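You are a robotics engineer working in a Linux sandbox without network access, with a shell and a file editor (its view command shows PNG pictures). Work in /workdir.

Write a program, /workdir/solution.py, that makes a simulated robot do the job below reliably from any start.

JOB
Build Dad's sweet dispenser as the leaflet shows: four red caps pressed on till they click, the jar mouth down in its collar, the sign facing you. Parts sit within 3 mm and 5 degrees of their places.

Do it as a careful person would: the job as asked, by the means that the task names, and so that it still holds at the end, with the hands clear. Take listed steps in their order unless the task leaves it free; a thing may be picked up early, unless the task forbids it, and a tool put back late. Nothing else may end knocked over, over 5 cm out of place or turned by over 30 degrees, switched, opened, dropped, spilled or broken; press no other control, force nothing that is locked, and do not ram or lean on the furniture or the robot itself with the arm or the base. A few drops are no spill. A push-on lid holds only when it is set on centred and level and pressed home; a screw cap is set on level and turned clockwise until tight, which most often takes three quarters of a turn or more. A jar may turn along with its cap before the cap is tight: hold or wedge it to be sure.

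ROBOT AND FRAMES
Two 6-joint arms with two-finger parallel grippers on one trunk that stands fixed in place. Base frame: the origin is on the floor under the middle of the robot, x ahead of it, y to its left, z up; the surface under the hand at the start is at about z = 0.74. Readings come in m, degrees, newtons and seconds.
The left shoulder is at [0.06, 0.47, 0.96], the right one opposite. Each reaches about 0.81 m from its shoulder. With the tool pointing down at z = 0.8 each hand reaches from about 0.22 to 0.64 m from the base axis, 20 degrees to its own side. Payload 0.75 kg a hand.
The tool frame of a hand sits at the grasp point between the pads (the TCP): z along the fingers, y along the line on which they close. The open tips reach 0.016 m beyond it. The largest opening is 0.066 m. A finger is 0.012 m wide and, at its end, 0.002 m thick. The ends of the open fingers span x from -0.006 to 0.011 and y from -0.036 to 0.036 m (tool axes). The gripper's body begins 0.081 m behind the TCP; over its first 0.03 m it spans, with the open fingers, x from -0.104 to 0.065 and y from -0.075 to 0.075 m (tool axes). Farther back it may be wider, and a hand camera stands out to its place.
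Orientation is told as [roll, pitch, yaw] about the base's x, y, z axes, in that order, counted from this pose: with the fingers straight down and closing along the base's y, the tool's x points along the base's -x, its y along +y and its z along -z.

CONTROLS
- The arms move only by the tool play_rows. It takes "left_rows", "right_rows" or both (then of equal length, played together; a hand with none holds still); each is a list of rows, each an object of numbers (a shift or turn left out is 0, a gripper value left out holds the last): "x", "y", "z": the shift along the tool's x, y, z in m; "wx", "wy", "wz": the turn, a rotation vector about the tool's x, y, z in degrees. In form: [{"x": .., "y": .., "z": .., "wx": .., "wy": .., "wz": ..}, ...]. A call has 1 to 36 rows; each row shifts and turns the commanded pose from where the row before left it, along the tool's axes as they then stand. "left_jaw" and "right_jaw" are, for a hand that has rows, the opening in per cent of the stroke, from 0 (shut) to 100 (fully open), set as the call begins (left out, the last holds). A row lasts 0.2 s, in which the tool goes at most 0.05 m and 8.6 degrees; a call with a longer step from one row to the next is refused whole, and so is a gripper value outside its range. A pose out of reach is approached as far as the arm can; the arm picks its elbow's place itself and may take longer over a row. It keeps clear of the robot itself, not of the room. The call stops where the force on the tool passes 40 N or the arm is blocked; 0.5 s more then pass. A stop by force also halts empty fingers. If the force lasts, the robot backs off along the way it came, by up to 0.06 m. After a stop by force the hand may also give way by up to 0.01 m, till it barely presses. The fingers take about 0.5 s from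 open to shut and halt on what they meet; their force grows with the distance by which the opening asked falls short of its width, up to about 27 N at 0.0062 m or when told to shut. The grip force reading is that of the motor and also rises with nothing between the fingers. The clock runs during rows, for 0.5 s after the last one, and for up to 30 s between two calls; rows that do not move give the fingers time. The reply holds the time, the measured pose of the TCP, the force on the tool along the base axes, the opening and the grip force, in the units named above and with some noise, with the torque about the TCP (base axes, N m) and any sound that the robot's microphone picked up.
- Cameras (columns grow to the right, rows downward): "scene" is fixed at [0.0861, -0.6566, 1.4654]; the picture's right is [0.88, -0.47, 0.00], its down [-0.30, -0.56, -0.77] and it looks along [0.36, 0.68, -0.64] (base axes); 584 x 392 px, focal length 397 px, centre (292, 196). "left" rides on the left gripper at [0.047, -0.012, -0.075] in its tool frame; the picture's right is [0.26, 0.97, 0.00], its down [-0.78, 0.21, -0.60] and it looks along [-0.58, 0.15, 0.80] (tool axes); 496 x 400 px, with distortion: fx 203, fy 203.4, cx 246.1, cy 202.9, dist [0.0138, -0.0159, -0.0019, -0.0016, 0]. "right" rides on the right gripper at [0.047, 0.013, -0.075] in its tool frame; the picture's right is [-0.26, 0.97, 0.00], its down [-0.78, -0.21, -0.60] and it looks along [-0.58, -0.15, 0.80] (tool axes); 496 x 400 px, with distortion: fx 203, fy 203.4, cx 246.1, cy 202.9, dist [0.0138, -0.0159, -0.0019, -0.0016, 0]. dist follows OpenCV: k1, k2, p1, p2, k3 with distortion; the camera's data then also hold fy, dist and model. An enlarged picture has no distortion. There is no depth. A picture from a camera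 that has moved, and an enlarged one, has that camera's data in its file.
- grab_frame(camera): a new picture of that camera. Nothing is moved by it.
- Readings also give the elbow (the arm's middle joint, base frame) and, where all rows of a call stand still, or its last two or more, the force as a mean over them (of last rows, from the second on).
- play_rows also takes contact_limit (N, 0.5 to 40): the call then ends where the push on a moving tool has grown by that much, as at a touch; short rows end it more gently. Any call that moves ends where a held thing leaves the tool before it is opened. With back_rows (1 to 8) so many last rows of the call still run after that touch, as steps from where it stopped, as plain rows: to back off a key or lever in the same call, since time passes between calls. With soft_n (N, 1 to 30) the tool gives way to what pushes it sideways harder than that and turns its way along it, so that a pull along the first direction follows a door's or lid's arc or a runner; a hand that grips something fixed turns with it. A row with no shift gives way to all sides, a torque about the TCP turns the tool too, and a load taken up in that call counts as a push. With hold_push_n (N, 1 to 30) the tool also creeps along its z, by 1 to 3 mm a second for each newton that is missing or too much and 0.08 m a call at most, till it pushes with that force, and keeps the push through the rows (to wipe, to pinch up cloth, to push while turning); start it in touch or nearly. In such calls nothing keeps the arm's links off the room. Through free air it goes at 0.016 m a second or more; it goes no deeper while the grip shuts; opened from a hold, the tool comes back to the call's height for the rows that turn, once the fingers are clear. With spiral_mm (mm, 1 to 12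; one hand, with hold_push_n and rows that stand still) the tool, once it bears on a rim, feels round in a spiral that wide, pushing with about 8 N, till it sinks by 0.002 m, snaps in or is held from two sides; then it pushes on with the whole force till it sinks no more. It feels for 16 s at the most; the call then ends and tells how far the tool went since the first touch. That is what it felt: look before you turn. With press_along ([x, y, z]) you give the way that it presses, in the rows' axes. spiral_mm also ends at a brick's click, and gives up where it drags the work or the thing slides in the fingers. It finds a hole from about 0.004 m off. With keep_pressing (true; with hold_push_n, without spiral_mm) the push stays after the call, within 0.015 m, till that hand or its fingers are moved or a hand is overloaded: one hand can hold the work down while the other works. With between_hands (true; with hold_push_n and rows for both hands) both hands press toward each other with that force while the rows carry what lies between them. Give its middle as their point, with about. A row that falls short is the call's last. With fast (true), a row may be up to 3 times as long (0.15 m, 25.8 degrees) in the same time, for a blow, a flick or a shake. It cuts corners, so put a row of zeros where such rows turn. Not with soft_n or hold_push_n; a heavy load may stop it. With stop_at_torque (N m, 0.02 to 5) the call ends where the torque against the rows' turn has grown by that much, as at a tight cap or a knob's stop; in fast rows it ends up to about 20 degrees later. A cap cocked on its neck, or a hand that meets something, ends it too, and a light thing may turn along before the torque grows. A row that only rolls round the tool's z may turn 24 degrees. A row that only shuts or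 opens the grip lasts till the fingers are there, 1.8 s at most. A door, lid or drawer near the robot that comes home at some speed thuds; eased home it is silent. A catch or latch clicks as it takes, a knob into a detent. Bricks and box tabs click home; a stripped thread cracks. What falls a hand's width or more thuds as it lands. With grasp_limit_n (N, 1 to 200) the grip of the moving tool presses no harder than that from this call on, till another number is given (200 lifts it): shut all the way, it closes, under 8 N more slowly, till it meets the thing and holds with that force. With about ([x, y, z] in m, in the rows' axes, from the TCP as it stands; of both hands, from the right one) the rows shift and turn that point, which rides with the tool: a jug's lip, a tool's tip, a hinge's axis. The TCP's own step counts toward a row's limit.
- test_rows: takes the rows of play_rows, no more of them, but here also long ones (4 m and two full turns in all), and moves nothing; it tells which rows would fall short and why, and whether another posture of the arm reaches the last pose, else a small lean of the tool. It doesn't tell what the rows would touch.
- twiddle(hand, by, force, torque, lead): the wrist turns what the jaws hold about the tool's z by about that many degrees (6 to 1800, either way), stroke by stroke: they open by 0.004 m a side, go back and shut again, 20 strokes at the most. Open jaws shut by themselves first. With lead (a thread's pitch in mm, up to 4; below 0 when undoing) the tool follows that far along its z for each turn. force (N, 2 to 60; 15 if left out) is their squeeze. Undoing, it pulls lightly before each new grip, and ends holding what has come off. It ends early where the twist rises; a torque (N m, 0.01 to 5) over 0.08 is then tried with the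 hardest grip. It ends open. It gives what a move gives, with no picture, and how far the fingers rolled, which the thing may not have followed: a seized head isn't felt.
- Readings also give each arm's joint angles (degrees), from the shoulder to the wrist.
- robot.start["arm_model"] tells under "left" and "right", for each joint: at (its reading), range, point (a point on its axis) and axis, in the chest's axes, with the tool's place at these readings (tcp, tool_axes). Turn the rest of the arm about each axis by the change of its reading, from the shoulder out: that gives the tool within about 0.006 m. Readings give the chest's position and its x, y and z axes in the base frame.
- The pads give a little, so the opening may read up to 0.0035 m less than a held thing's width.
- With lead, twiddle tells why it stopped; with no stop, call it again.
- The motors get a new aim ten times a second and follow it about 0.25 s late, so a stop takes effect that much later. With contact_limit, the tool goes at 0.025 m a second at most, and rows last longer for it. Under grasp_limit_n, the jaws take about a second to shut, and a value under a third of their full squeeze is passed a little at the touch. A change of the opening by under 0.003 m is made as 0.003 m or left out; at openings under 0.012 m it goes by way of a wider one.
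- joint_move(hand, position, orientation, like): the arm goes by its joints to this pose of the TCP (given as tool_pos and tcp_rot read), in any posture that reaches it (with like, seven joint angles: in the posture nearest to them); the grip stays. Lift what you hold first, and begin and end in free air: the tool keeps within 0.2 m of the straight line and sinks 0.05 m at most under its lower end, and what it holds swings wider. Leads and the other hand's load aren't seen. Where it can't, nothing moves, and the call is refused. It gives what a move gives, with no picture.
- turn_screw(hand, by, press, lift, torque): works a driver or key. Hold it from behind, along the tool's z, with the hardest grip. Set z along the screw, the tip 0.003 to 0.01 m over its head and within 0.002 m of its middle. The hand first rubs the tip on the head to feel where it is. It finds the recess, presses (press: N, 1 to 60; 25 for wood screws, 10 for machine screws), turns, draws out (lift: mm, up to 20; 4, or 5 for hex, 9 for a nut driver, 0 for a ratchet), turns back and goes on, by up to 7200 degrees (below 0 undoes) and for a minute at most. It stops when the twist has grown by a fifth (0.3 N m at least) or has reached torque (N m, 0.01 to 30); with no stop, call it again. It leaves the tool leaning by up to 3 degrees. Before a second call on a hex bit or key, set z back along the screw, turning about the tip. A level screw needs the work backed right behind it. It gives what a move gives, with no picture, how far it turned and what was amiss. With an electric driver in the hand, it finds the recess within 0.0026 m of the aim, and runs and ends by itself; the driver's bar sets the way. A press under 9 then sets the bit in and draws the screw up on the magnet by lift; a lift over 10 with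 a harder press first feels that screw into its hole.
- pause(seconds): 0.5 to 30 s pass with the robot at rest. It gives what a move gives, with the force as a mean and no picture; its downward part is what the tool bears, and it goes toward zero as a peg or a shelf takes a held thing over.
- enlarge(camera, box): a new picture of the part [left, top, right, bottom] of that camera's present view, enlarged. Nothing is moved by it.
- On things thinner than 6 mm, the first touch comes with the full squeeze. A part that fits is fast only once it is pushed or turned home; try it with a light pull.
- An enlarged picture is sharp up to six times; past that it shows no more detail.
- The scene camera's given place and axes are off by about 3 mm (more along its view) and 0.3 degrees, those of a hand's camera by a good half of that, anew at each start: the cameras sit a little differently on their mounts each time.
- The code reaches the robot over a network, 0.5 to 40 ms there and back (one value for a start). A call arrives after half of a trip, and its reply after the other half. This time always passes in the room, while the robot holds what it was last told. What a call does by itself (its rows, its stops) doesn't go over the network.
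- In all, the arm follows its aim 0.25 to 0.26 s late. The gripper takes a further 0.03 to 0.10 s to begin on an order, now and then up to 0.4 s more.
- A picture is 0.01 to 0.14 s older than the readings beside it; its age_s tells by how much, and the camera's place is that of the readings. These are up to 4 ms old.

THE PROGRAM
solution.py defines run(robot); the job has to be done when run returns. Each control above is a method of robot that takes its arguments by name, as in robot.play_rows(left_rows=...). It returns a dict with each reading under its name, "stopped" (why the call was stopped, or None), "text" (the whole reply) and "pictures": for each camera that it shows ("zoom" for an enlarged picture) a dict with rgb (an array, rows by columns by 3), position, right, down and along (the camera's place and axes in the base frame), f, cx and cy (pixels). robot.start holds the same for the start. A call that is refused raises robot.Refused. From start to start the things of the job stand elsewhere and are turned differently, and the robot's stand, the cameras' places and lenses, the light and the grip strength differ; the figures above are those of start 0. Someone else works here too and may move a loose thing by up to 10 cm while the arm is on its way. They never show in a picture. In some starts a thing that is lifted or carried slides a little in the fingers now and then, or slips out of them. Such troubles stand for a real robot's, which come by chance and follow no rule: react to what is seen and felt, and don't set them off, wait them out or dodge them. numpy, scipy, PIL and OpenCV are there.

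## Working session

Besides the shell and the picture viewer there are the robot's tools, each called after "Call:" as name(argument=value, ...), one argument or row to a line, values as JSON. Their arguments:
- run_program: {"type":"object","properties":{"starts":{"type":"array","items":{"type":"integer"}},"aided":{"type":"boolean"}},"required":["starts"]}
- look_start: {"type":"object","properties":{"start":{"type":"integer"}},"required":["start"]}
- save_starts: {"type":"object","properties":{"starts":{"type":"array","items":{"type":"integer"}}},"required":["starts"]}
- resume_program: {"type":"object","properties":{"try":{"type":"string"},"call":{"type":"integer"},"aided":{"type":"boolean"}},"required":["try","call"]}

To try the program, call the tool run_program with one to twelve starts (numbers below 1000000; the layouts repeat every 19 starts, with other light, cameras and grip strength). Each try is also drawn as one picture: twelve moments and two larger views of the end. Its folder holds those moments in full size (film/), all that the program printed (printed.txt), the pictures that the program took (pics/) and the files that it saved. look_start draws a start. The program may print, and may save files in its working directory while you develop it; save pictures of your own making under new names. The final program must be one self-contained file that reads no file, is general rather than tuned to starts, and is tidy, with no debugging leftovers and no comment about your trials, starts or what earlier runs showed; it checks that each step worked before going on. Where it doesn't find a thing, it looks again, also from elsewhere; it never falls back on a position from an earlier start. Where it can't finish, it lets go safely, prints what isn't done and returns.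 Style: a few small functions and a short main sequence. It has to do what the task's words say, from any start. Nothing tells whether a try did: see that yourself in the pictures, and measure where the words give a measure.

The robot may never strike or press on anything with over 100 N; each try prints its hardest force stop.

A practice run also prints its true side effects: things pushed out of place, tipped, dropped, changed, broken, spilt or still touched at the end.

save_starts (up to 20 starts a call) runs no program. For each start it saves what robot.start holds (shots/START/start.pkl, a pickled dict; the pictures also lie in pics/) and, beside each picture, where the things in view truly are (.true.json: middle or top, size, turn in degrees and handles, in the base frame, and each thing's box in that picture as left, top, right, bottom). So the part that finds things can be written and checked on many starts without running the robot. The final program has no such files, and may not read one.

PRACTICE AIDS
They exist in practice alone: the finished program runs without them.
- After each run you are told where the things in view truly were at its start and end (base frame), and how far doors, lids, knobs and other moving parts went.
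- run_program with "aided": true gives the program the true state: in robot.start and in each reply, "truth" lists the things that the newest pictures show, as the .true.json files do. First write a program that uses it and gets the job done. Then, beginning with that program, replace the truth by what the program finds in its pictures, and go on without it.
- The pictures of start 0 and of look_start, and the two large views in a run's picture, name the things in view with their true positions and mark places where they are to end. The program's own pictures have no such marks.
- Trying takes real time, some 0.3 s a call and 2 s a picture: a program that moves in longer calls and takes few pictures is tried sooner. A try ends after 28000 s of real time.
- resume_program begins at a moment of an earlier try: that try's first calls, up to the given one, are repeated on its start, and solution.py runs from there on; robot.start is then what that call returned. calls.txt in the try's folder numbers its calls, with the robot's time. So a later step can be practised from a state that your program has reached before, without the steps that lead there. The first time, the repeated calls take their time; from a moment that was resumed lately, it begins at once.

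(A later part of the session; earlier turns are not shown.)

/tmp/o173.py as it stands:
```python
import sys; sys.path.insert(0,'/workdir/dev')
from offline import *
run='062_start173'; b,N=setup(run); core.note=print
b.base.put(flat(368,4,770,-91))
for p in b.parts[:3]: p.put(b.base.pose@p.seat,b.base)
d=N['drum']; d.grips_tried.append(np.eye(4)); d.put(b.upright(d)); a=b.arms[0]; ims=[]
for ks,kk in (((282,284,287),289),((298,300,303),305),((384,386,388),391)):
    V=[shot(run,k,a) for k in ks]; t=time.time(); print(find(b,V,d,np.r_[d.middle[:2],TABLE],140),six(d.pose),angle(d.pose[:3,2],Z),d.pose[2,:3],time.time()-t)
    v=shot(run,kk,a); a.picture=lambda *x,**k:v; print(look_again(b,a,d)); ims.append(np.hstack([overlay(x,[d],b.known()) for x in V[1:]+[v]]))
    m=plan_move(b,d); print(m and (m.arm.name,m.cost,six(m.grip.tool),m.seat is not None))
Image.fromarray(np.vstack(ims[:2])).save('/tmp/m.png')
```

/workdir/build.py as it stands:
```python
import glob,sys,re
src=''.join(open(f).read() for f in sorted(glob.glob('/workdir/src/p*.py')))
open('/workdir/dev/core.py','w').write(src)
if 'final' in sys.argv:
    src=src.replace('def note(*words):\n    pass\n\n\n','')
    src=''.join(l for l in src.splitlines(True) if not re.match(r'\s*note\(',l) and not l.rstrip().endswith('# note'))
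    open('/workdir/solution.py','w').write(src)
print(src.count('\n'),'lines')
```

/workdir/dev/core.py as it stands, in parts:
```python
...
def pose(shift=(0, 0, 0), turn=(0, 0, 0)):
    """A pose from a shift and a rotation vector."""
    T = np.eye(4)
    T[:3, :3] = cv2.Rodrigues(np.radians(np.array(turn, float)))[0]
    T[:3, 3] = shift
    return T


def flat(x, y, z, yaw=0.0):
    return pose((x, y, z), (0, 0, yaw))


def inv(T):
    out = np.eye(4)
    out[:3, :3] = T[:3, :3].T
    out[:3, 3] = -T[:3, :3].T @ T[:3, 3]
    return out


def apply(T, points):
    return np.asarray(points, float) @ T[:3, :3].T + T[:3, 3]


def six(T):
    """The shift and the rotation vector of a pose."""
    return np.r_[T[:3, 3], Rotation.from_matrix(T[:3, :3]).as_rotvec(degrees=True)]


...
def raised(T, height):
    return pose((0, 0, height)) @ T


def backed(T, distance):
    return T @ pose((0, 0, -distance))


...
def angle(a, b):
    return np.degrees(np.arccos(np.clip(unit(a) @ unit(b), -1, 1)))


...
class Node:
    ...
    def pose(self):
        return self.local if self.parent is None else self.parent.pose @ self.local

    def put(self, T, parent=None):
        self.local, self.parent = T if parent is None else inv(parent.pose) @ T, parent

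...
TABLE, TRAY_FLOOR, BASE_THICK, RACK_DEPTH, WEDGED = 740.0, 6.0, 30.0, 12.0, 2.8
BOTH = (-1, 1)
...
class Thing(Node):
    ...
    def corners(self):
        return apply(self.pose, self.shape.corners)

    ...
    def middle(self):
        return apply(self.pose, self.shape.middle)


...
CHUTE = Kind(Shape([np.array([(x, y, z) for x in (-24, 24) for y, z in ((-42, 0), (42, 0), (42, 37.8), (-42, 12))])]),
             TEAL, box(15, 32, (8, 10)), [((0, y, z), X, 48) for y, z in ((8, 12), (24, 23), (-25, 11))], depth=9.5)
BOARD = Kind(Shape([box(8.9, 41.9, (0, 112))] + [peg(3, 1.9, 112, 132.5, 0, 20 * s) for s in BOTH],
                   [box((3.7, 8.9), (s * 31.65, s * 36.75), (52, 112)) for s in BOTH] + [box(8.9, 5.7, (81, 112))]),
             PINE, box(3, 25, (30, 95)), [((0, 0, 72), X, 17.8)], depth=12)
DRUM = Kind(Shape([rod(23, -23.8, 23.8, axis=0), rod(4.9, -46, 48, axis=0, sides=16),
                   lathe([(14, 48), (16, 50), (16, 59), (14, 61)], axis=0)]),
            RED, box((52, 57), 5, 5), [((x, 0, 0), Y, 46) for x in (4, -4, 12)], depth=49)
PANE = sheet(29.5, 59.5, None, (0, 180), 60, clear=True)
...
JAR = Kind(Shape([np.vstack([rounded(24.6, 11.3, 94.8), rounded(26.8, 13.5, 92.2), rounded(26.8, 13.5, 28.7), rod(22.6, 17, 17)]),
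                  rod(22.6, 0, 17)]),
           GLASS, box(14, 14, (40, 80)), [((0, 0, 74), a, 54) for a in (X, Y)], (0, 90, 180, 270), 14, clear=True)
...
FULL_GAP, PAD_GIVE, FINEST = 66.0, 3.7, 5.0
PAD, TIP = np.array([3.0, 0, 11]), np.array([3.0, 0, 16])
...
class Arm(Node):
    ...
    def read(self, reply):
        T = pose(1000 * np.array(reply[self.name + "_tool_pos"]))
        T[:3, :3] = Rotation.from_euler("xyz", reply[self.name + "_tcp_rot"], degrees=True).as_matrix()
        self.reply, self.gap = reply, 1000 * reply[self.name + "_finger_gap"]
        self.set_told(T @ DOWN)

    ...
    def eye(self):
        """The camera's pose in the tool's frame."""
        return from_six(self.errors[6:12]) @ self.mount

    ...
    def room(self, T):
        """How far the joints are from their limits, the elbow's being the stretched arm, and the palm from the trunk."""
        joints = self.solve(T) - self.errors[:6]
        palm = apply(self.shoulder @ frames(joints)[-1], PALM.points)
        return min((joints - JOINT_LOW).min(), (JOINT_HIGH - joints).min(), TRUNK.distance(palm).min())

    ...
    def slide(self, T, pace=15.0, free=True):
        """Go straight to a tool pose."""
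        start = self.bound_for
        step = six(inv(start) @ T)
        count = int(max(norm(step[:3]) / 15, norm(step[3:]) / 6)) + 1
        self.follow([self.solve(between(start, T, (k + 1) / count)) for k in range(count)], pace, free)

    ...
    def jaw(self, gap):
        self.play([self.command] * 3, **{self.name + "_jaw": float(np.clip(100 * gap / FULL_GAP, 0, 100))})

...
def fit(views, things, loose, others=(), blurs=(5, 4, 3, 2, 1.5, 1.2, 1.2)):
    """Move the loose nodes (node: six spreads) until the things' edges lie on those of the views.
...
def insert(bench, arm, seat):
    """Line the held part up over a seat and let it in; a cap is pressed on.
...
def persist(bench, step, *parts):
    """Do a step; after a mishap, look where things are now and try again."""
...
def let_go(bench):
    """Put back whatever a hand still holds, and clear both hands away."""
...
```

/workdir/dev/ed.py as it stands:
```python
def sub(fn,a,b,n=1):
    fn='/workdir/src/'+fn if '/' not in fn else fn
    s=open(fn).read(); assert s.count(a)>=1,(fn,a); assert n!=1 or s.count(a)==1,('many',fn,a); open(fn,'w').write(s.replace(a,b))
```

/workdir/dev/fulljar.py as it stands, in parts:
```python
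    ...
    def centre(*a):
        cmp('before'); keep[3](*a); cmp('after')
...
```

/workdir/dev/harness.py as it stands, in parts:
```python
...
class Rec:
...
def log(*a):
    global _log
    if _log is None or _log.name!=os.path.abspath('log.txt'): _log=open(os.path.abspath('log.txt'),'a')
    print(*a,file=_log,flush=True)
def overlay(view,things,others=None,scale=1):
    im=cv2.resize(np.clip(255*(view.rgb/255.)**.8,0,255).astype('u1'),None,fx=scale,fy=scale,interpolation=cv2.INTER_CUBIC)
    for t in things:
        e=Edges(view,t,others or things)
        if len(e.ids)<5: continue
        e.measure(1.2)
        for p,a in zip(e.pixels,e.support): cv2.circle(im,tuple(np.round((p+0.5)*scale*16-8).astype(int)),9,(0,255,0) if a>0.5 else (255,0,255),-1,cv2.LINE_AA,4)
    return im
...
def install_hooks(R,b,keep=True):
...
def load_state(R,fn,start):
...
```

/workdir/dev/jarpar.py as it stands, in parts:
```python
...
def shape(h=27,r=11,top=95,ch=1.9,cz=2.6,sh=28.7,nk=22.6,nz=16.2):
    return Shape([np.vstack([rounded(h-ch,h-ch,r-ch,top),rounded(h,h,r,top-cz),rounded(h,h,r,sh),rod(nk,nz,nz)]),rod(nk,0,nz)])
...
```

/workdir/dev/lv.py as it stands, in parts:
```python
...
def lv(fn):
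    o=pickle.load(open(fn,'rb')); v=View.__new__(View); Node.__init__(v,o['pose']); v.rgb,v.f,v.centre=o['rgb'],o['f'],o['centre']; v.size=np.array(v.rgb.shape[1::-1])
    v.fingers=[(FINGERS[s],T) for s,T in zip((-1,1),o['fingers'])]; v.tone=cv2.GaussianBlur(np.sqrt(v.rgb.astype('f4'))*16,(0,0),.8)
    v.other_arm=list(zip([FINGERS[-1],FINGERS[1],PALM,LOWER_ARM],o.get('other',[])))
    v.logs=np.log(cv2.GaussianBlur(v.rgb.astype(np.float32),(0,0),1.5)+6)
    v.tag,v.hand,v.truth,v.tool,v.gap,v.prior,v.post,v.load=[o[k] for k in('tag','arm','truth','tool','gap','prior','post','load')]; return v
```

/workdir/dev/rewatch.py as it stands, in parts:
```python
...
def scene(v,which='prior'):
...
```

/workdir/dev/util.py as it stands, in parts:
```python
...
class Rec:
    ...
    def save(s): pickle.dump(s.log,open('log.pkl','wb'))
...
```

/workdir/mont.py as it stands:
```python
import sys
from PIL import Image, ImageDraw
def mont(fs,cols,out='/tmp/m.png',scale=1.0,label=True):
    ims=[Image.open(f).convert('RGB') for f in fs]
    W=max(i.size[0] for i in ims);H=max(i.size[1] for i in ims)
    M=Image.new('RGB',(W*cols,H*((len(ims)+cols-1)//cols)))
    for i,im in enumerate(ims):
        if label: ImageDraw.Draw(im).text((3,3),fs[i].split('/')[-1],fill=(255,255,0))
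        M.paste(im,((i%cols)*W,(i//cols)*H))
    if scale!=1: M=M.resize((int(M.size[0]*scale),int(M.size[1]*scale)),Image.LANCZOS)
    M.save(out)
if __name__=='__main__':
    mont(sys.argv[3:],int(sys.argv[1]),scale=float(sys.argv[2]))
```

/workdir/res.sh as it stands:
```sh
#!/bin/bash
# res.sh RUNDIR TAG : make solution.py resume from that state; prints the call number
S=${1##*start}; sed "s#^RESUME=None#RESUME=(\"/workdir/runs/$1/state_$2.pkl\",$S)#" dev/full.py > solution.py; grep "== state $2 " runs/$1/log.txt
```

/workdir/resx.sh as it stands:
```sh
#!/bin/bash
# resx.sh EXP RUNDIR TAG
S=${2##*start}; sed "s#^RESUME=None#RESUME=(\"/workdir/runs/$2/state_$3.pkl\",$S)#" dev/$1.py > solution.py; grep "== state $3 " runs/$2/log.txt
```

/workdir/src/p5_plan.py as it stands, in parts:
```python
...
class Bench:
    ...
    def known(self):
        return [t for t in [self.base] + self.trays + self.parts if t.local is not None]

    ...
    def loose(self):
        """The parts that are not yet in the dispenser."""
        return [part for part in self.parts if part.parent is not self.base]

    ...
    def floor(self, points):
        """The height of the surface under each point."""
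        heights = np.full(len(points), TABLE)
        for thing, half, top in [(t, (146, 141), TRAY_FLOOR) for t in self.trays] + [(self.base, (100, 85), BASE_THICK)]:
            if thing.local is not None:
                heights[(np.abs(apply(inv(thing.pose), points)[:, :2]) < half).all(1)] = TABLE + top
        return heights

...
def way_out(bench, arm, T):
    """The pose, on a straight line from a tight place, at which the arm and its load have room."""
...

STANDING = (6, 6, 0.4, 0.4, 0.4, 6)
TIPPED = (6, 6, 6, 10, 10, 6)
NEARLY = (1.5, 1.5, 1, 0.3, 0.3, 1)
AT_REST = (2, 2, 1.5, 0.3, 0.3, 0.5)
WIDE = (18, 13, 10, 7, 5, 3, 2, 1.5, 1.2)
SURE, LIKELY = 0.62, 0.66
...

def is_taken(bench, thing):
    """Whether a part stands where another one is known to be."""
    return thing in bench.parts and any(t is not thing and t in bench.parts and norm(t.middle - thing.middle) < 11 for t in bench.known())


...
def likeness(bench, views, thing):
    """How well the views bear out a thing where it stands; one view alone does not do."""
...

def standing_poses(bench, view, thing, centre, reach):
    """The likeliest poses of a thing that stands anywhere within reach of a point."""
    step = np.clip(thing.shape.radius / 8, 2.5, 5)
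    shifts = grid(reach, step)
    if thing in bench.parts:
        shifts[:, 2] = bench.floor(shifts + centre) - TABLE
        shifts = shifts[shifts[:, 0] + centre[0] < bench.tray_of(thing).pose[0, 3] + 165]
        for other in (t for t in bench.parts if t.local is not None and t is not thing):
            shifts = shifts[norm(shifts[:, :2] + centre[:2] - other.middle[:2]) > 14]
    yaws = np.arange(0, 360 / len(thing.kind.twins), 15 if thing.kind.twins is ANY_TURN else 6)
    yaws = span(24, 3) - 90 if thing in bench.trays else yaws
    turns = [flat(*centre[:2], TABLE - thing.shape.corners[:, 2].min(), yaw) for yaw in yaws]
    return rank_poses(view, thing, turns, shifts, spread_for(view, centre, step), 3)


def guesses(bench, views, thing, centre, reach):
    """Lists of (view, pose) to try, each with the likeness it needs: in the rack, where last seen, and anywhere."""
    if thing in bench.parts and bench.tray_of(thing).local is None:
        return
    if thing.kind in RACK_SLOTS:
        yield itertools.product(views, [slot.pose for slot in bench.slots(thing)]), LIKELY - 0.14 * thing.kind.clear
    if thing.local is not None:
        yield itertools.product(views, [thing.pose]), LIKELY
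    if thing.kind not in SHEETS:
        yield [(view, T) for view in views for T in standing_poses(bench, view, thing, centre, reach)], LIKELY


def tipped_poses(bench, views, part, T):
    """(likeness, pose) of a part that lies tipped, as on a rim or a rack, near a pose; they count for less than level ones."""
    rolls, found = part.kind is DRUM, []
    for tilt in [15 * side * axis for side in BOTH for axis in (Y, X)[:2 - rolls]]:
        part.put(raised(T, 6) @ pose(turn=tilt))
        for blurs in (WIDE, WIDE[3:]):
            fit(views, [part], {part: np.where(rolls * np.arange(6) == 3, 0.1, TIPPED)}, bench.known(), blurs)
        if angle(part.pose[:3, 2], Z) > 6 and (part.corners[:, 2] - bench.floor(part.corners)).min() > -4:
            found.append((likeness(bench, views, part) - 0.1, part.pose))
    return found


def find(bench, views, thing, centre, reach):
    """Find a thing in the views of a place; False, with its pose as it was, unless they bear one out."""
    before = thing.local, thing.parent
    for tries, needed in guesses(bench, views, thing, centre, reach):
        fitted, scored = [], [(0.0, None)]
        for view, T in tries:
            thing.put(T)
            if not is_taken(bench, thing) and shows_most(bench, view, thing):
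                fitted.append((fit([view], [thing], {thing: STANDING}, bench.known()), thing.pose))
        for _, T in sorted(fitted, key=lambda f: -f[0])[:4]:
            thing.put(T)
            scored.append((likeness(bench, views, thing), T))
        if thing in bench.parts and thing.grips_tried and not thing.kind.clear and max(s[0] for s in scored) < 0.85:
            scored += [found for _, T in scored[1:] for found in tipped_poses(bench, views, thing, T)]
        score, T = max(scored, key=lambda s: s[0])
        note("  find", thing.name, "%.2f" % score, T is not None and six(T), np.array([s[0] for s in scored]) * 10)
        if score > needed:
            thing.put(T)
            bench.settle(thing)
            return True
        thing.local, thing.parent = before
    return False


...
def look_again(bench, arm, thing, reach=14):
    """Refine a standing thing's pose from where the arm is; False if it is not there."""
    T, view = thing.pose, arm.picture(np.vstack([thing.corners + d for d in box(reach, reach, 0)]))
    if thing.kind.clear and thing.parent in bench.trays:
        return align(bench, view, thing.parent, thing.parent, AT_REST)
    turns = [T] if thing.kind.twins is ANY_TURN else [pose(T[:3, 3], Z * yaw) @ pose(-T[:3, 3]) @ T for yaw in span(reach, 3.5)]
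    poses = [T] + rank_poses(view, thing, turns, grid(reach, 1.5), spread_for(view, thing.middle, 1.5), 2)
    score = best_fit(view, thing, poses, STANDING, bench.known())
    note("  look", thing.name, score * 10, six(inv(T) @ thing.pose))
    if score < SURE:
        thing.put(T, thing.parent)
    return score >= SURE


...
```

View /tmp/m.png

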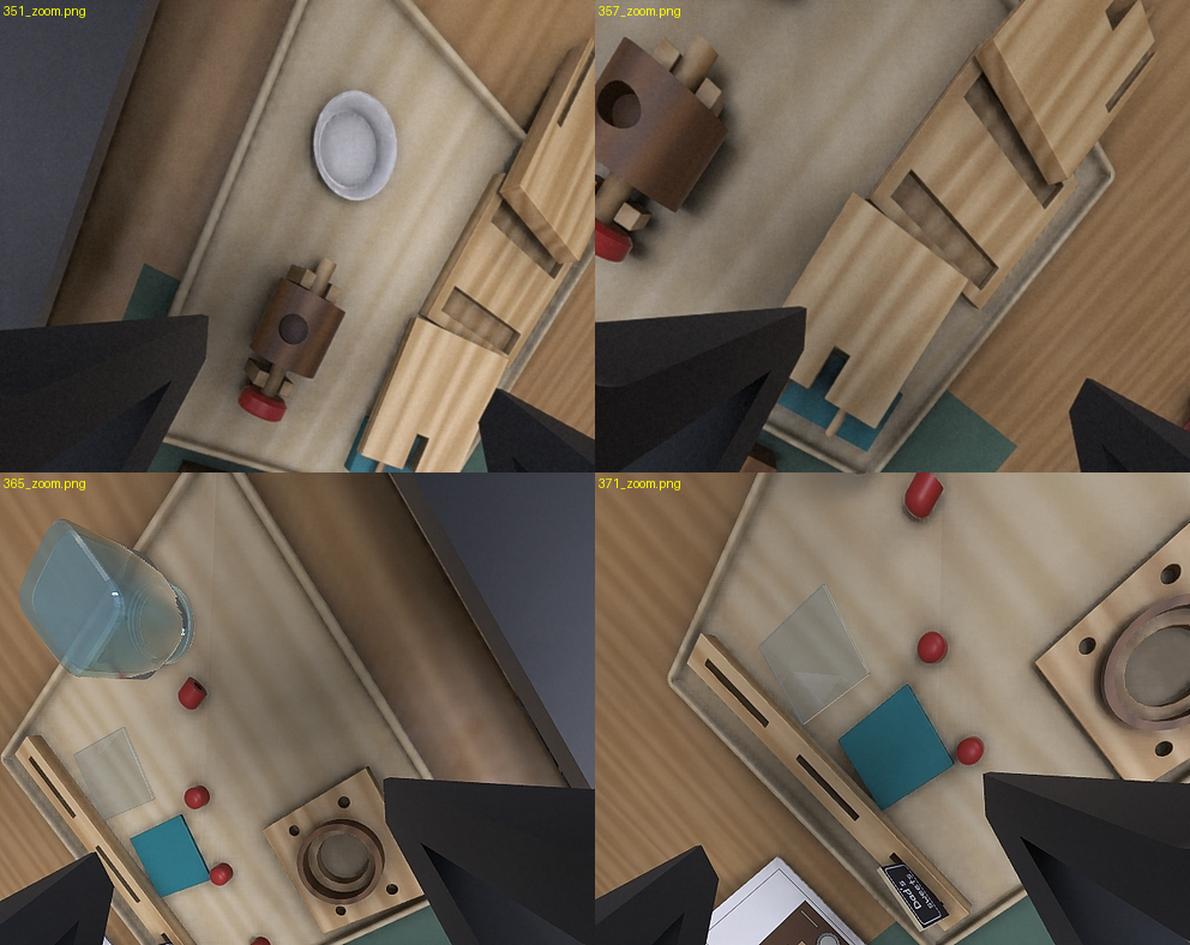

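```bash
cd /workdir; cat > /tmp/ed14e.py <<'EOF'
import sys; sys.path.insert(0,'/workdir/dev')
from ed import sub
sub('p5_plan.py','''STANDING = (6, 6, 0.4, 0.4, 0.4, 6)
''','')
sub('p5_plan.py','''def is_taken(bench, thing):''','''def resting(thing):
    """How freely a thing may have moved on what it rests on: sideways and about the vertical."""
    up = thing.pose[2, :3] ** 2
    return np.r_[6 - 5.6 * up, 0.4 + 5.6 * up]


def is_taken(bench, thing):''')
sub('p5_plan.py','''{thing: STANDING}''','''{thing: resting(thing)}''')
sub('p5_plan.py','''poses, STANDING, bench.known())''','''poses, resting(thing), bench.known())''')
sub('p5_plan.py','''def standing_poses(bench, view, thing, centre, reach):
    """The likeliest poses of a thing that stands anywhere within reach of a point."""
''','''def resting_poses(bench, view, thing, centre, reach, roll=0):
    """The likeliest poses of a thing anywhere within reach of a point, upright or rolled onto its side."""
''')
sub('p5_plan.py','''    yaws = np.arange(0, 360 / len(thing.kind.twins), 15''','''    yaws = np.arange(0, 360 if roll else 360 / len(thing.kind.twins), 15''')
sub('p5_plan.py','''    turns = [flat(*centre[:2], TABLE - thing.shape.corners[:, 2].min(), yaw) for yaw in yaws]
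''','''    rolled = pose(turn=X * roll) @ pose(-Z * thing.shape.middle)
    turns = [flat(*centre[:2], TABLE - apply(rolled, thing.shape.corners)[:, 2].min(), yaw) @ rolled for yaw in yaws]
''')
sub('p5_plan.py','''where last seen, and anywhere."""''','''where last seen, anywhere, toppled."""''')
sub('p5_plan.py','''        yield [(view, T) for view in views for T in standing_poses(bench, view, thing, centre, reach)], LIKELY
''','''        yield [(view, T) for view in views for T in resting_poses(bench, view, thing, centre, reach)], LIKELY
    if thing.kind in (JAR, BOARD) and thing.grips_tried:
        yield [(view, T) for view in views for side in BOTH for T in resting_poses(bench, view, thing, centre, reach, 90 * side)], LIKELY
''')
EOF
python3 /tmp/ed14e.py; python3 build.py; grep -n STANDING src/*.py
cat > /tmp/o64.py <<'EOF'
import sys; sys.path.insert(0,'/workdir/dev')
from rewatch import *
from PIL import Image
core.note=lambda *x:print(x[0],x[1],x[2]); ims=[]
for ks,c,names in (((315,317,319),(455,260),('right side board','left side board','chute')),((322,324,326),(312,-321),('top plate','jar','cap 2')),((328,330,332),(452,-321),('sign','back panel','acrylic pane','cap 4'))):
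    V=[lv('/workdir/runs/064_start166/v/%03d.pkl'%k) for k in ks]; b=scene(V[0]); N={t.name:t for t in b.parts}; ok=[]
    for n in names:
        p=N[n]; p.grips_tried.append(np.eye(4)); t=time.time(); r=find(b,V,p,np.r_[c,TABLE],140); print('==',n,r,six(p.pose),'%.1f s'%(time.time()-t)); ok+=[p]*r
    ims.append(overlay(V[0],ok,b.known()))
Image.fromarray(np.hstack(ims)).save('/tmp/m.png')
EOF
python3 /tmp/o64.py
cat > dev/exptopple.py <<'EOF'
import sys; sys.path.insert(0,'/workdir/dev')
from harness import *
RESUME=None
def run(robot):
    R=Rec(robot); done=set(); pick0=core.pick
    def pick1(b,a,p,g):
        pick0(b,a,p,g)
        if p.kind in (JAR,DRUM,CHUTE) and p.name not in done or p.name=='left side board' and p.name not in done:
            done.add(p.name); T=way_out(b,a,a.pose); a.slide(T)
            if p.kind is JAR:
                T=max([T@pose(PAD,Y*s*42)@pose(-PAD) for s in BOTH],key=lambda P:-P[2,2]+(a.room(P)>3)); T=raised(T,755-apply(T@a.carried,p.shape.corners)[:,2].min())
            elif p.kind is DRUM: T=pose((-12,5,0))@T@pose(turn=Z*30)
            elif p.kind is CHUTE:
                tr=b.trays[0]; l=apply(inv(tr.pose),p.pose[:3,3]); T=pose(tr.pose[:3,0]*(132-l[0]))@T
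            else:
                T=pose((0,0,0))@T@pose(PAD,Y*(25 if a.room(T@pose(PAD,Y*25)@pose(-PAD))>a.room(T@pose(PAD,-Y*25)@pose(-PAD)) else -25))@pose(-PAD); done.add(p.name); return
            a.slide(T); log('inject',p.name,six(p.pose)); a.jaw(FULL_GAP); a.slide(backed(a.pose,90)); a.jaw(0)
    core.pick=pick1
    try:
        b=load_state(R,*RESUME); install_hooks(R,b)
        for p in b.parts: persist(b,install,p)
        persist(b,review); let_go(b); print([p.name for p in b.loose()])
    except Exception: log(traceback.format_exc()); print(traceback.format_exc()[-320:])
    CUR['flush']()
EOF
./resx.sh exptopple 059_start166 base
```

```text
2029 lines
  find right side board 0.36
  find right side board 0.26
  find right side board 0.41
  find right side board 0.46
== right side board False [449.69 350.29 746.     0.     0.   -84.49] 16.7 s
  find left side board 0.32
  find left side board 0.26
  find left side board 0.38
  find left side board 0.49
== left side board False [448.59 272.55 746.    -0.    -0.   -93.3 ] 17.2 s
  find chute 0.30
  find chute 0.40
== chute False [447.31 162.4  746.     0.     0.   -83.28] 3.0 s
  find top plate 0.93
== top plate True [ 312.02 -228.47  746.     -0.03    0.03   85.5 ] 0.2 s
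  find jar 0.89
== jar True [ 326.06 -428.36  746.06    0.02    0.01    1.05] 0.1 s
  find cap 2 0.02
  find cap 2 0.82
== cap 2 True [ 336.72 -381.11  746.     -0.02   -0.     -0.2 ] 1.7 s
  find sign 0.89
== sign True [ 487.19 -229.23  750.82   -0.17   -0.18  -90.22] 0.1 s
  find back panel 0.31
  find back panel 0.23
== back panel False [ 489.13 -313.36  746.     -0.     -0.    -99.35] 1.6 s
  find acrylic pane 0.58
== acrylic pane True [ 486.49 -413.23  751.54   -0.17   -0.18  -90.22] 0.1 s
  find cap 4 0.90
== cap 4 True [ 417.91 -198.21  745.98    0.01    0.     -4.  ] 0.0 s
== state base call 123 time 106.8 256.2 cpu 40
```

View /tmp/m.png

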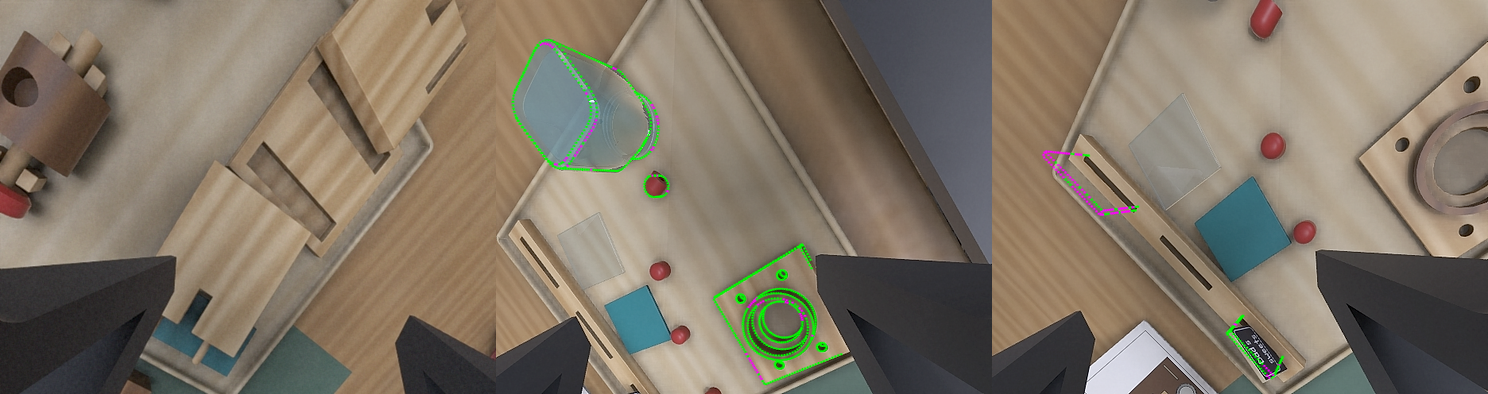

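Call:
resume_program(
  try="059_start166",
  call=123,
  aided=true,
)

```text
start 166: the program ran to its end; ended at 1820 s after 804 calls; force stops 0; side effects: none; picture: runs/065_start166/film.png
truly, at the start (base frame, m): oak dispenser base middle [0.414, -0.008, 0.759], turned -171.0 degrees; sweet chute middle [0.447, 0.175, 0.765], turned -89.0 degrees; grooved side board middle [0.446, 0.29, 0.816], turned -89.0 degrees; grooved side board middle [0.446, 0.36, 0.816], turned -89.0 degrees; dosing drum middle [0.301, 0.206, 0.773], turned -89.0 degrees; dispenser panel middle [0.48, -0.32, 0.78], turned -90.0 degrees; acrylic pane middle [0.48, -0.412, 0.78], turned -90.0 degrees; collared top plate middle [0.3, -0.24, 0.759], turned -90.0 degrees; upturned glass jar middle [0.314, -0.44, 0.793], turned 1.0 degrees; sweet dish middle [0.288, 0.329, 0.755], turned 9.0 degrees; chalkboard sign middle [0.48, -0.228, 0.773], turned -90.0 degrees; dowel cap middle [0.41, -0.212, 0.754], turned -90.0 degrees; dowel cap middle [0.376, -0.392, 0.754], turned -114.0 degrees; dowel cap middle [0.41, -0.272, 0.754], turned -90.0 degrees; dowel cap middle [0.372, -0.329, 0.754], turned 36.0 degrees; fittings tray middle [0.375, -0.32, 0.751], turned -90.0 degrees
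truly, at the end (base frame, m): oak dispenser base middle [0.362, -0.005, 0.759], turned -90.0 degrees; sweet chute middle [0.387, -0.005, 0.789], turned -90.0 degrees; grooved side board middle [0.388, 0.029, 0.824], turned -90.0 degrees; grooved side board middle [0.387, -0.039, 0.824], turned 90.0 degrees; dosing drum middle [0.388, -0.013, 0.844], turned -90.0 degrees; acrylic pane middle [0.354, -0.004, 0.84], turned 90.0 degrees; collared top plate middle [0.388, -0.005, 0.883], turned 89.0 degrees; upturned glass jar middle [0.325, -0.456, 0.781], turned 4.0 degrees; sweet dish middle [0.288, 0.328, 0.755], turned 9.0 degrees; dowel cap middle [0.368, 0.029, 0.89], turned 112.0 degrees; fittings tray middle [0.376, -0.32, 0.751], turned -90.0 degrees; sweet dispenser leaflet middle [0.659, -0.108, 0.873], turned -89.0 degrees; woodwork tray middle [0.377, 0.259, 0.759], turned -90.0 degrees
Mishap: the chute has slipped out of the fingers
Mishap: the chute is not where it was
Mishap: the left arm was stopped: stopped in row 9 (left hand): the held thing left the tool; the commanded pose is now the measured one
Mishap: the drum has slipped out of the fingers
Mishap: the jar has slipped out of the fingers
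Mishap: the jar is not where it was
Mishap: the jar is not where it was
Mishap: the jar is not where it was
Mishap: the jar does not stand as planned
Mishap: the jar is not where it was
Mishap: the jar does not stand as planned
e.py", line 1514, in pick
    grasp(bench, arm, part, grip, min(FULL_GAP, grip.width + 16))
    ~~~~~^^^^^^^^^^^^^^^^^^^^^^^^^^^^^^^^^^^^^^^^^^^^^^^^^^^^^^^^
  File "/workdir/dev/core.py", line 1482, in grasp
    raise Stuck("the %s does not stand as planned" % thing.name)
core.Stuck: the jar does not stand as planned
```

```bash
cd /workdir; grep -n "inject\|STUCK\| plan \|  find\|  look " runs/065_start166/log.txt | grep -v "cap\|pane\|panel\|plate" | cut -c1-175 | sed 's/^[0-9]*://' | head -64
```

```text
#123 plan chute left True 2.6 [   0.   -31.6   20.3 -116.4 -116.4  -20.5]
#126   look chute 9.9 [-0.9 -0.9  0.4 -0.   0.  -0.1]
inject chute [455.4 127.8 780.4   0.1  -0.  -89.8]
#138 STUCK the chute has slipped out of the fingers
#152   find chute 0.44 [426.3 131.5 746.   -0.   -0.  -80.2] [0.  4.4 3.7 2.5 4.3]
#152   find chute 0.88 [458.9 135.  746.3  -0.3  -0.3 -81.4] [0.  8.2 8.3 8.2 8.8]
#152 plan chute left True 4.0 [   0.    15.9   31.  -110.4 -110.4  -29.6]
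#154   look chute 6.1 [-0.3 -0.1  1.2  0.2 -0.2  1.4]
#154 STUCK the chute is not where it was
#167   find chute 0.88 [457.8 135.1 746.5  -0.8  -0.4 -82. ] [0.  8.3 8.8 8.7]
#167 plan chute left True 4.2 [   0.    21.1   34.  -110.4  110.4   29.6]
#169   look chute 8.4 [-1.4  0.9  0.6 -0.2  0.1  0.6]
#209 plan right side board left True 8.4 [   0.     8.1   80.   110.4 -110.4   29.6]
#212   look right side board 9.6 [-0.1 -0.5 -0.   0.1 -0.4 -0.1]
#254 plan left side board left True 1.6 [   0.    -6.6   81.3 -116.4 -116.4  -20.5]
#257   look left side board 9.3 [-0.6  0.4 -0.  -0.1  0.2  0.1]
#300 plan drum left True 4.4 [  5.4   0.    9.3 177.3   0.   31.3]
#304   look drum 8.9 [ 0.1 -0.3  0.3 -0.  -0.1  0.1]
#310 STUCK the left arm was stopped: stopped in row 9 (left hand): the held thing left the tool; the commanded pose is now the measured one
#324   find drum 0.96 [310.2 213.8 773.1   0.1  -0.  -89.9] [0.  9.6 9.6 9.6]
#324 plan drum left True 4.7 [  3.1   0.   11.4   0.  160.    0. ]
#326   look drum 8.7 [ 1.3  0.8  0.7 -0.   0.   0. ]
inject drum [ 301.6  223.4  831.5    8.8   -8.5 -117.8]
#339 STUCK the drum has slipped out of the fingers
#353   find drum 0.14 [309.7 217.8 773.1   0.1   0.  -91. ] [0.  1.3 1.2 1.4 0.4 0.5 0.3]
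#353   find drum 0.12 [ 300.   250.8  769.    -0.    -0.  -118.5] [0.  1.1 1.2 1.2 0.2 0.1 0.2]
#353   find drum 0.93 [ 276.   223.6  769.     0.     0.  -114.9] [0.  9.3 9.3 9.3 9.3]
#353 plan drum left True 6.3 [  5.4   0.    9.3 177.3   0.   31.3]
#355   look drum 8.6 [ 0.  -1.3  0.4  0.  -0.2  0.4]
#808 plan jar right True 3.3 [   0.    -8.1   82.  -110.4 -110.4  -29.6]
#811   look jar 9.4 [ 1.8 -0.9  0.7  0.1  0.   0.1]
inject jar [ 331.6 -489.7  771.7  -41.9   -2.3   -0.3]
#823 STUCK the jar has slipped out of the fingers
#837   find jar 0.34 [ 329.2 -472.4  740.    -0.1   -0.1    1.3] [0.  3.1 3.3 3.4]
#837   find jar 0.47 [ 317.5 -458.   745.9    0.    -0.     4.3] [0.  4.7 4.1 3.4 3.4]
#837   find jar 0.71 [ 342.9 -505.   772.9    6.9 -123.9 -124.2] [0.  6.7 6.7 7.1 7.1]
#837 plan jar right True 4.5 [  0.    6.5  83.4  97.5  97.5 -45.5]
#839   look jar 6.0 [  5.    0.2 -10.8  -0.1  -0.6  -0. ]
#839 STUCK the jar is not where it was
#852   find jar 0.70 [ 342.3 -506.   772.8    6.5 -124.4 -124.1] [0.  7.  6.7 6.8]
#852 plan jar right True 4.6 [  0.   10.4  78.8  97.5 -97.5  45.5]
#854   look jar 6.1 [ 6.4  0.3 -2.8 -0.3 -1.4 -0. ]
#854 STUCK the jar is not where it was
#867   find woodwork tray 0.98 [385.9 259.3 740.3   0.1  -0.  -89.9] [0.  9.8 9.8 9.8]
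#867   find dish 0.95 [296.8 329.2 746.2   0.1  -0.    0.1] [0.  9.5 9.5 9.5]
#874   find fittings tray 0.99 [ 383.2 -319.6  740.6    0.    -0.   -90.3] [0.  9.9 9.9 9.9]
#874   find sign 0.93 [ 489.3 -228.3  750.7    0.    -0.1  -90.7] [0.  9.3 9.3]
#874   find jar 0.77 [ 337.6 -505.7  772.8    5.9 -124.7 -124.5] [0.  7.3 7.7 7.3]
#880   find base 0.97 [369.7  -4.1 770.   -0.   -0.1 -90.5] [0.  9.7 9.7 9.7]
#886   find jar 0.71 [ 339.5 -506.3  772.8    6.3 -124.5 -124.4] [0.  6.8 7.1 6.9]
#886 plan jar right True 6.6 [  0.   10.4  78.8  97.5 -97.5  45.5]
#888   look jar 5.9 [ 2.5  0.3 -3.  -0.4 -0.4 -0. ]
#888 STUCK the jar is not where it was
#901   find jar 0.69 [ 340.  -506.5  772.7    5.7 -124.6 -124.7] [0.  6.9 6.9 6.5]
#901 plan jar right True 6.6 [  0.    6.5  83.4  97.5  97.5 -45.5]
#903   look jar 6.4 [  2.5   0.  -10.4   0.1  -0.6   0.1]
#903 STUCK the jar does not stand as planned
#910 plan jar right True 8.6 [  0.    6.5  83.4  97.5  97.5 -45.5]
#912   look jar 6.1 [-0.4 -0.1  0.4  0.4 -0.   0.1]
#912 STUCK the jar is not where it was
#925   find jar 0.54 [ 341.3 -512.6  772.7    7.9 -123.6 -123.4] [0.  5.  5.4 4.4]
#925   find jar 0.46 [ 318.9 -457.7  745.9   -0.     0.1    4.8] [0.  4.6 3.9 3.6 4. ]
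#925   find jar 0.70 [ 339.9 -501.   773.     6.9 -123.8 -124.1] [0.  6.8 6.8 7.  7. ]
#925 plan jar right True 8.5 [  0.   10.4  78.8  97.5 -97.5  45.5]
```

```bash
cd /workdir; grep "== state\|time" runs/065_start166/log.txt | tail -3; ls runs/065_start166/v/83*.jpg; python3 mont.py 1 0.9 runs/065_start166/v/{152,837,839}.jpg; grep -c "in hand" runs/065_start166/log.txt; grep "in hand" runs/065_start166/log.txt | awk 'length>90' | cut -c1-200 | head; grep "inspect\|lowest" runs/065_start166/log.txt | cut -c1-60 | tr '\n' ';' | cut -c1-1500
```

```text
runs/065_start166/v/833.jpg
runs/065_start166/v/835.jpg
runs/065_start166/v/837.jpg
runs/065_start166/v/839.jpg
49
#180   in hand [4.4 9.  9.  9.  9.  9.  9.  6.2 5.  2.9 2.7] [-2.5  0.1 -7.8  2.9  0.5  0.4]
#577   in hand [7.2 6.4 6.3 6.4 8.6 7.2 7.3 5.9 8.8 5.9 4.1] [ 0.7  0.5 -1.6 -0.2 -1.7  0.1]
#670   in hand [7.6 6.8 6.6 7.6 6.6 4.1 6.7 8.1 7.1 6.3 6.3] [ 1.1 -0.5 -3.  -0.4 -2.2  0.3]
#183   lowest 1.0;#209 inspect chute [10.] [-0.7 -0.5  0.5 -0.2  0.   0. ];#229   lowest 1.0;#254 inspect right side board [9.8] [ 0.1 -0.6  0.3 -0.  -0.;#273   lowest 1.0;#300 inspect left side board [9.6] [-0.2  0.4 -0.   0.2 -0.1;#370   lowest 1.0;#408 inspect drum [8.6] [ 0.7  0.6  0.3  0.6 -0.1 -0.3];#429   lowest 29.0;#463 inspect acrylic pane [8.8] [-0.9  0.   0.2 -0.   0.4 -0;#483   lowest 29.0;#520 inspect back panel [9.7] [-0.9  0.1 -0.4 -0.4  0.2 -0. ;#537   lowest 1.0;#563 inspect top plate [9.7] [ 0.2  0.5  0.3  0.   0.4 -0.4];#580   lowest 1.0;#658   lowest 1.0;#705   lowest 1.0;#754   lowest 1.0;#778   lowest 1.0;
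```

View /tmp/m.png

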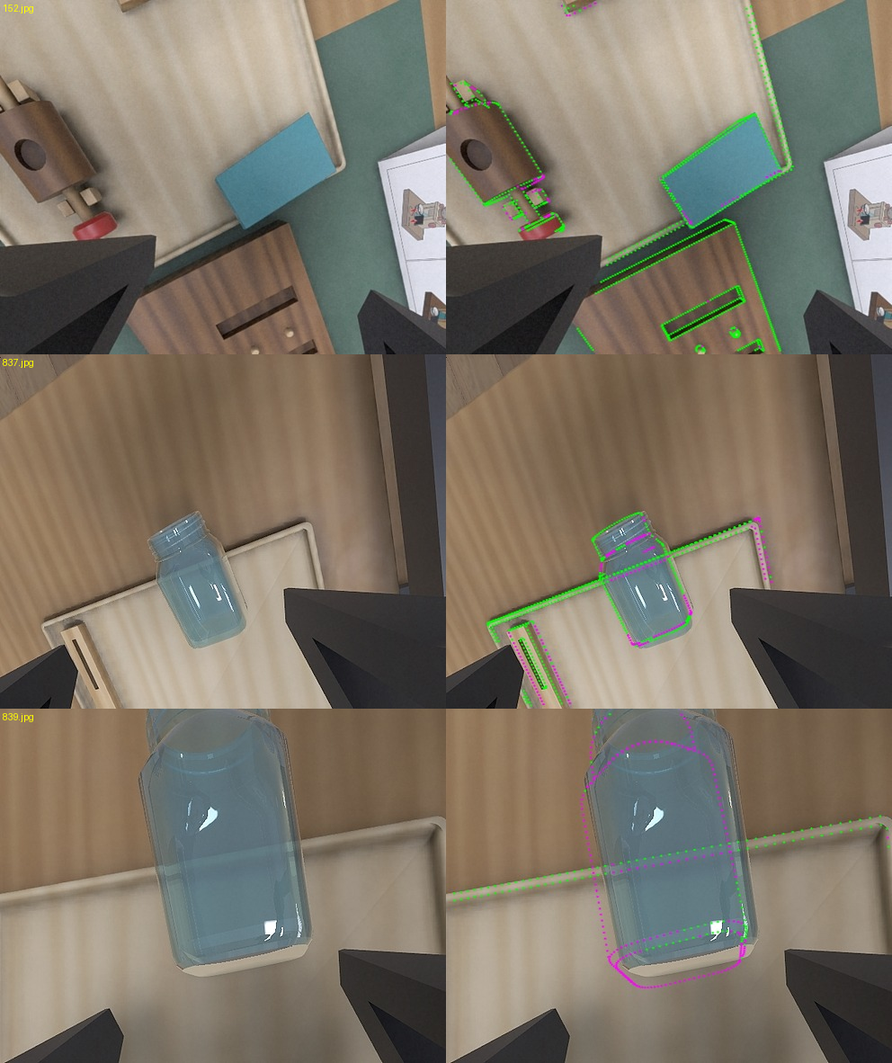

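```bash
cd /workdir
cat > /tmp/ed14f.py <<'EOF'
import sys; sys.path.insert(0,'/workdir/dev')
from ed import sub
s=open('/workdir/src/p5_plan.py').read(); a=s.index('def tipped_poses'); b=s.index('def find(')
new='''def tipped_poses(bench, views, part, T):
    """(likeness, pose) of a part that rests tipped, as on a rim or a rack, near a level pose; they count for a little less."""
    found, spreads = [], (6, 6, 6, 0.1 if part.kind is DRUM else 10, 10, 10)
    for axis, side in itertools.product((X, Y, Z)[part.kind is DRUM:], BOTH):
        if abs(T[2, :3] @ axis) < 0.5:
            part.put(raised(T, 6) @ pose(part.shape.middle, 12 * side * axis) @ pose(-part.shape.middle))
            for blurs in (WIDE, WIDE[3:]):
                fit(views, [part], {part: spreads}, bench.known(), blurs)
            if angle(part.pose[2, :3], T[2, :3]) > 5 and (part.corners[:, 2] - bench.floor(part.corners)).min() > -4:
                found.append((likeness(bench, views, part) - 0.07, part.pose))
    return found


'''
open('/workdir/src/p5_plan.py','w').write(s[:a]+new+s[b:])
sub('p5_plan.py','''TIPPED = (6, 6, 6, 10, 10, 6)
''','')
sub('p5_plan.py','''not thing.kind.clear and max(s[0] for s in scored) < 0.85''','''thing.kind is not PANE and max(s[0] for s in scored) < 0.9''')
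EOF
python3 /tmp/ed14f.py; python3 build.py
cat > /tmp/o65.py <<'EOF'
import sys; sys.path.insert(0,'/workdir/dev')
from rewatch import *
from PIL import Image
core.note=lambda *x:print(*x[:3],x[-1]); ims=[]
al=sorted(int(f[-7:-4]) for f in glob.glob('/workdir/runs/065_start166/v/*.pkl'))
for last,n in ((152,'chute'),(837,'jar'),(886,'jar'),(353,'drum')):
    i=al.index(last); V=[lv('/workdir/runs/065_start166/v/%03d.pkl'%k) for k in al[i-2:i+2]]; b=scene(V[0]); p={t.name:t for t in b.parts}[n]
    p.grips_tried.append(np.eye(4)); t=time.time(); r=find(b,V[:3],p,np.r_[p.middle[:2],TABLE],140); print('==',n,r,p.middle,p.pose[2,:3],'%.1f s'%(time.time()-t))
    a=b.arms[0]; a.picture=lambda *x,**k:V[3]; look_again(b,a,p); ims.append(overlay(V[3],[p],b.known()))
Image.fromarray(np.hstack(ims[:3])).save('/tmp/m.png')
EOF
python3 /tmp/o65.py | cut -c1-170; python3 /tmp/o64.py | grep == ; python3 /tmp/o65.py >/dev/null
```

```text
2029 lines
  find chute 0.44 [0.   4.41 3.68 2.47]
  find chute 0.88 [0.   8.23 8.25 8.23 8.85 8.84 8.85 8.85 8.85]
== chute True [458.93 135.08 765.15] [ 0.01 -0.    1.  ] 3.9 s
  look chute 6.119913682523813 [-0.31 -0.12  1.18  0.21 -0.2   1.42]
  find jar 0.34 [0.   3.13 3.32 3.4 ]
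  find jar 0.47 [0.   4.72 4.07 3.41 3.36 3.64]
  find jar 0.79 [0.   6.67 6.67 7.06 7.06 7.94 7.94 6.92 7.93 6.89 7.93 6.92 6.88]
== jar True [ 333.   -457.33  782.17] [-0.05 -0.98 -0.19] 8.6 s
  look jar 7.421419335998407 [-1.47  0.    0.18 -0.37  0.04 -0.07]
  find jar 0.80 [0.   6.83 7.07 6.86 7.99 7.97 8.01 8.   7.88 8.03 6.83 8.   8.01 7.99]
== jar True [ 332.97 -457.26  781.68] [ 0.04  0.99 -0.17] 1.7 s
  look jar 7.311437828053177 [ 0.89  0.2   0.1  -0.1   0.04 -0.44]
  find drum 0.14 [0.   1.3  1.2  1.39 0.67 0.63 0.78 0.8  0.69]
  find drum 0.12 [0.   1.13 1.23 1.21 0.46 0.43 0.43]
  find drum 0.93 [0.   9.27 9.28 9.28 9.3 ]
== drum True [272.88 216.82 768.98] [-0.  0.  1.] 3.2 s
  look drum 8.611374355500454 [ 0.04 -1.27  0.45  0.   -0.22  0.43]
== right side board False [449.69 350.29 746.     0.     0.   -84.49] 20.2 s
== left side board False [448.59 272.55 746.    -0.    -0.   -93.3 ] 20.1 s
== chute False [447.31 162.4  746.     0.     0.   -83.28] 3.5 s
== top plate True [ 312.02 -228.47  746.     -0.03    0.03   85.5 ] 0.3 s
== jar True [ 326.06 -428.36  746.06    0.02    0.01    1.05] 1.2 s
== cap 2 True [ 336.72 -381.11  746.     -0.02   -0.     -0.2 ] 1.9 s
== sign True [ 487.19 -229.23  750.82   -0.17   -0.18  -90.22] 0.9 s
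== back panel False [ 489.13 -313.36  746.     -0.     -0.    -99.35] 1.9 s
== acrylic pane True [ 486.49 -413.23  751.54   -0.17   -0.18  -90.22] 0.1 s
== cap 4 True [ 417.91 -198.21  745.98    0.01    0.     -4.  ] 0.0 s
```

View /tmp/m.png

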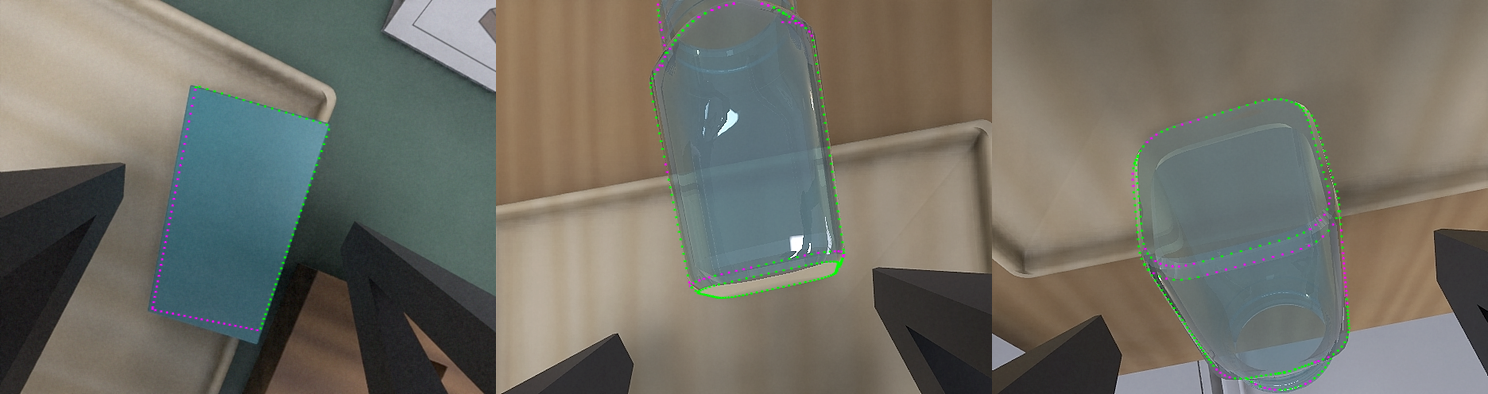

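```bash
cd /workdir; cat > /tmp/ed14g.py <<'EOF'
import sys; sys.path.insert(0,'/workdir/dev')
from ed import sub
sub('p5_plan.py','''            if angle(part.pose[2, :3], T[2, :3]) > 5 and (part.corners[:, 2] - bench.floor(part.corners)).min() > -4:
''','''            heights = part.corners[:, 2]
            if np.abs(heights - apply(T, part.shape.corners)[:, 2]).max() > 4 and (heights - bench.floor(part.corners)).min() > -4:
''')
sub('p5_plan.py','''of a part that rests tipped, as on a rim or a rack, near a level pose; they count for a little less."""''','''of a part that is tipped or propped up near a pose, as by a rim; they count for a little less."""''')
EOF
python3 /tmp/ed14g.py; python3 build.py; python3 /tmp/o65.py | grep "==\|look" | cut -c1-120; python3 /tmp/o173.py | cut -c1-150 | head -7; ./res.sh 059_start166 base && timeout 250 python3 dev/drysol.py 2>&1 | tail -5 | cut -c1-200; ./res.sh 059_start166 cap_4 && timeout 200 python3 dev/drysol.py 2>&1 | tail -3 | cut -c1-200; python3 build.py final; python3 dev/lint.py; diff solution_062.py solution.py | grep '^>' | awk 'length>142' | wc -l
```

```text
2030 lines
== chute True [457.1 136.1 770.9] [ 0.08 -0.01  1.  ] 4.4 s
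  look chute 9.144906499444579 [-0.07 -0.15 -0.41 -0.27 -0.01  0.1 ]
== jar True [ 333.   -457.33  782.17] [-0.05 -0.98 -0.19] 9.2 s
  look jar 7.421419335998407 [-1.47  0.    0.18 -0.37  0.04 -0.07]
== jar True [ 332.97 -457.26  781.68] [ 0.04  0.99 -0.17] 1.8 s
  look jar 7.311437828053177 [ 0.89  0.2   0.1  -0.1   0.04 -0.44]
== drum True [272.88 216.82 768.98] [-0.  0.  1.] 3.3 s
  look drum 8.611374355500454 [ 0.04 -1.27  0.45  0.   -0.22  0.43]
  find drum 0.11 [348.2 222.8 773.1  -0.1   0.2 -90. ] [0.  1.1 1.1 1.1 0.6 0.8 0.6]
  find drum 0.11 [349.  222.2 769.1   0.    0.  -89.8] [0.  1.  1.  1.1 0.8 0.8 0.6]
  find drum 0.86 [ 327.8  223.7  773.9   13.7    6.2 -124.2] [0.  7.3 7.5 6.8 6.9 8.5 8.6 8.6 8.5 8.5 8.6 8.5 8.6]
True [ 327.8  223.7  773.9   13.7    6.2 -124.2] 12.208721876808742 [-0.2  0.   1. ] 4.324844598770142
  look drum 9.125190574749567 [-0.2 -0.1  0.3  0.   0.2  0.1]
True
('left', np.float64(4.362908034931208), array([  3.1,   0. ,  11.4,   0. , 160. ,   0. ]), True)
== state base call 123 time 106.8 256.2 cpu 40
Mishap: the cap 1 does not go in
Mishap: the cap 1 does not go in
Mishap: the cap 1 does not go in
Stopped: the cap 1 does not go in
Not in place: cap 1, cap 2, cap 3, cap 4, jar, dish, sign
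== state cap_4 call 711 time 1356.6 1396.8 cpu 103
== state review call 848 time 0.0 0.0 cpu 10
DONE
The dispenser is built.
2004 lines
192 functions, longest [(30, 'insert'), (28, 'drag'), (26, 'fit'), (25, 'plan_move'), (24, 'post_watcher')] max width 143
0
```

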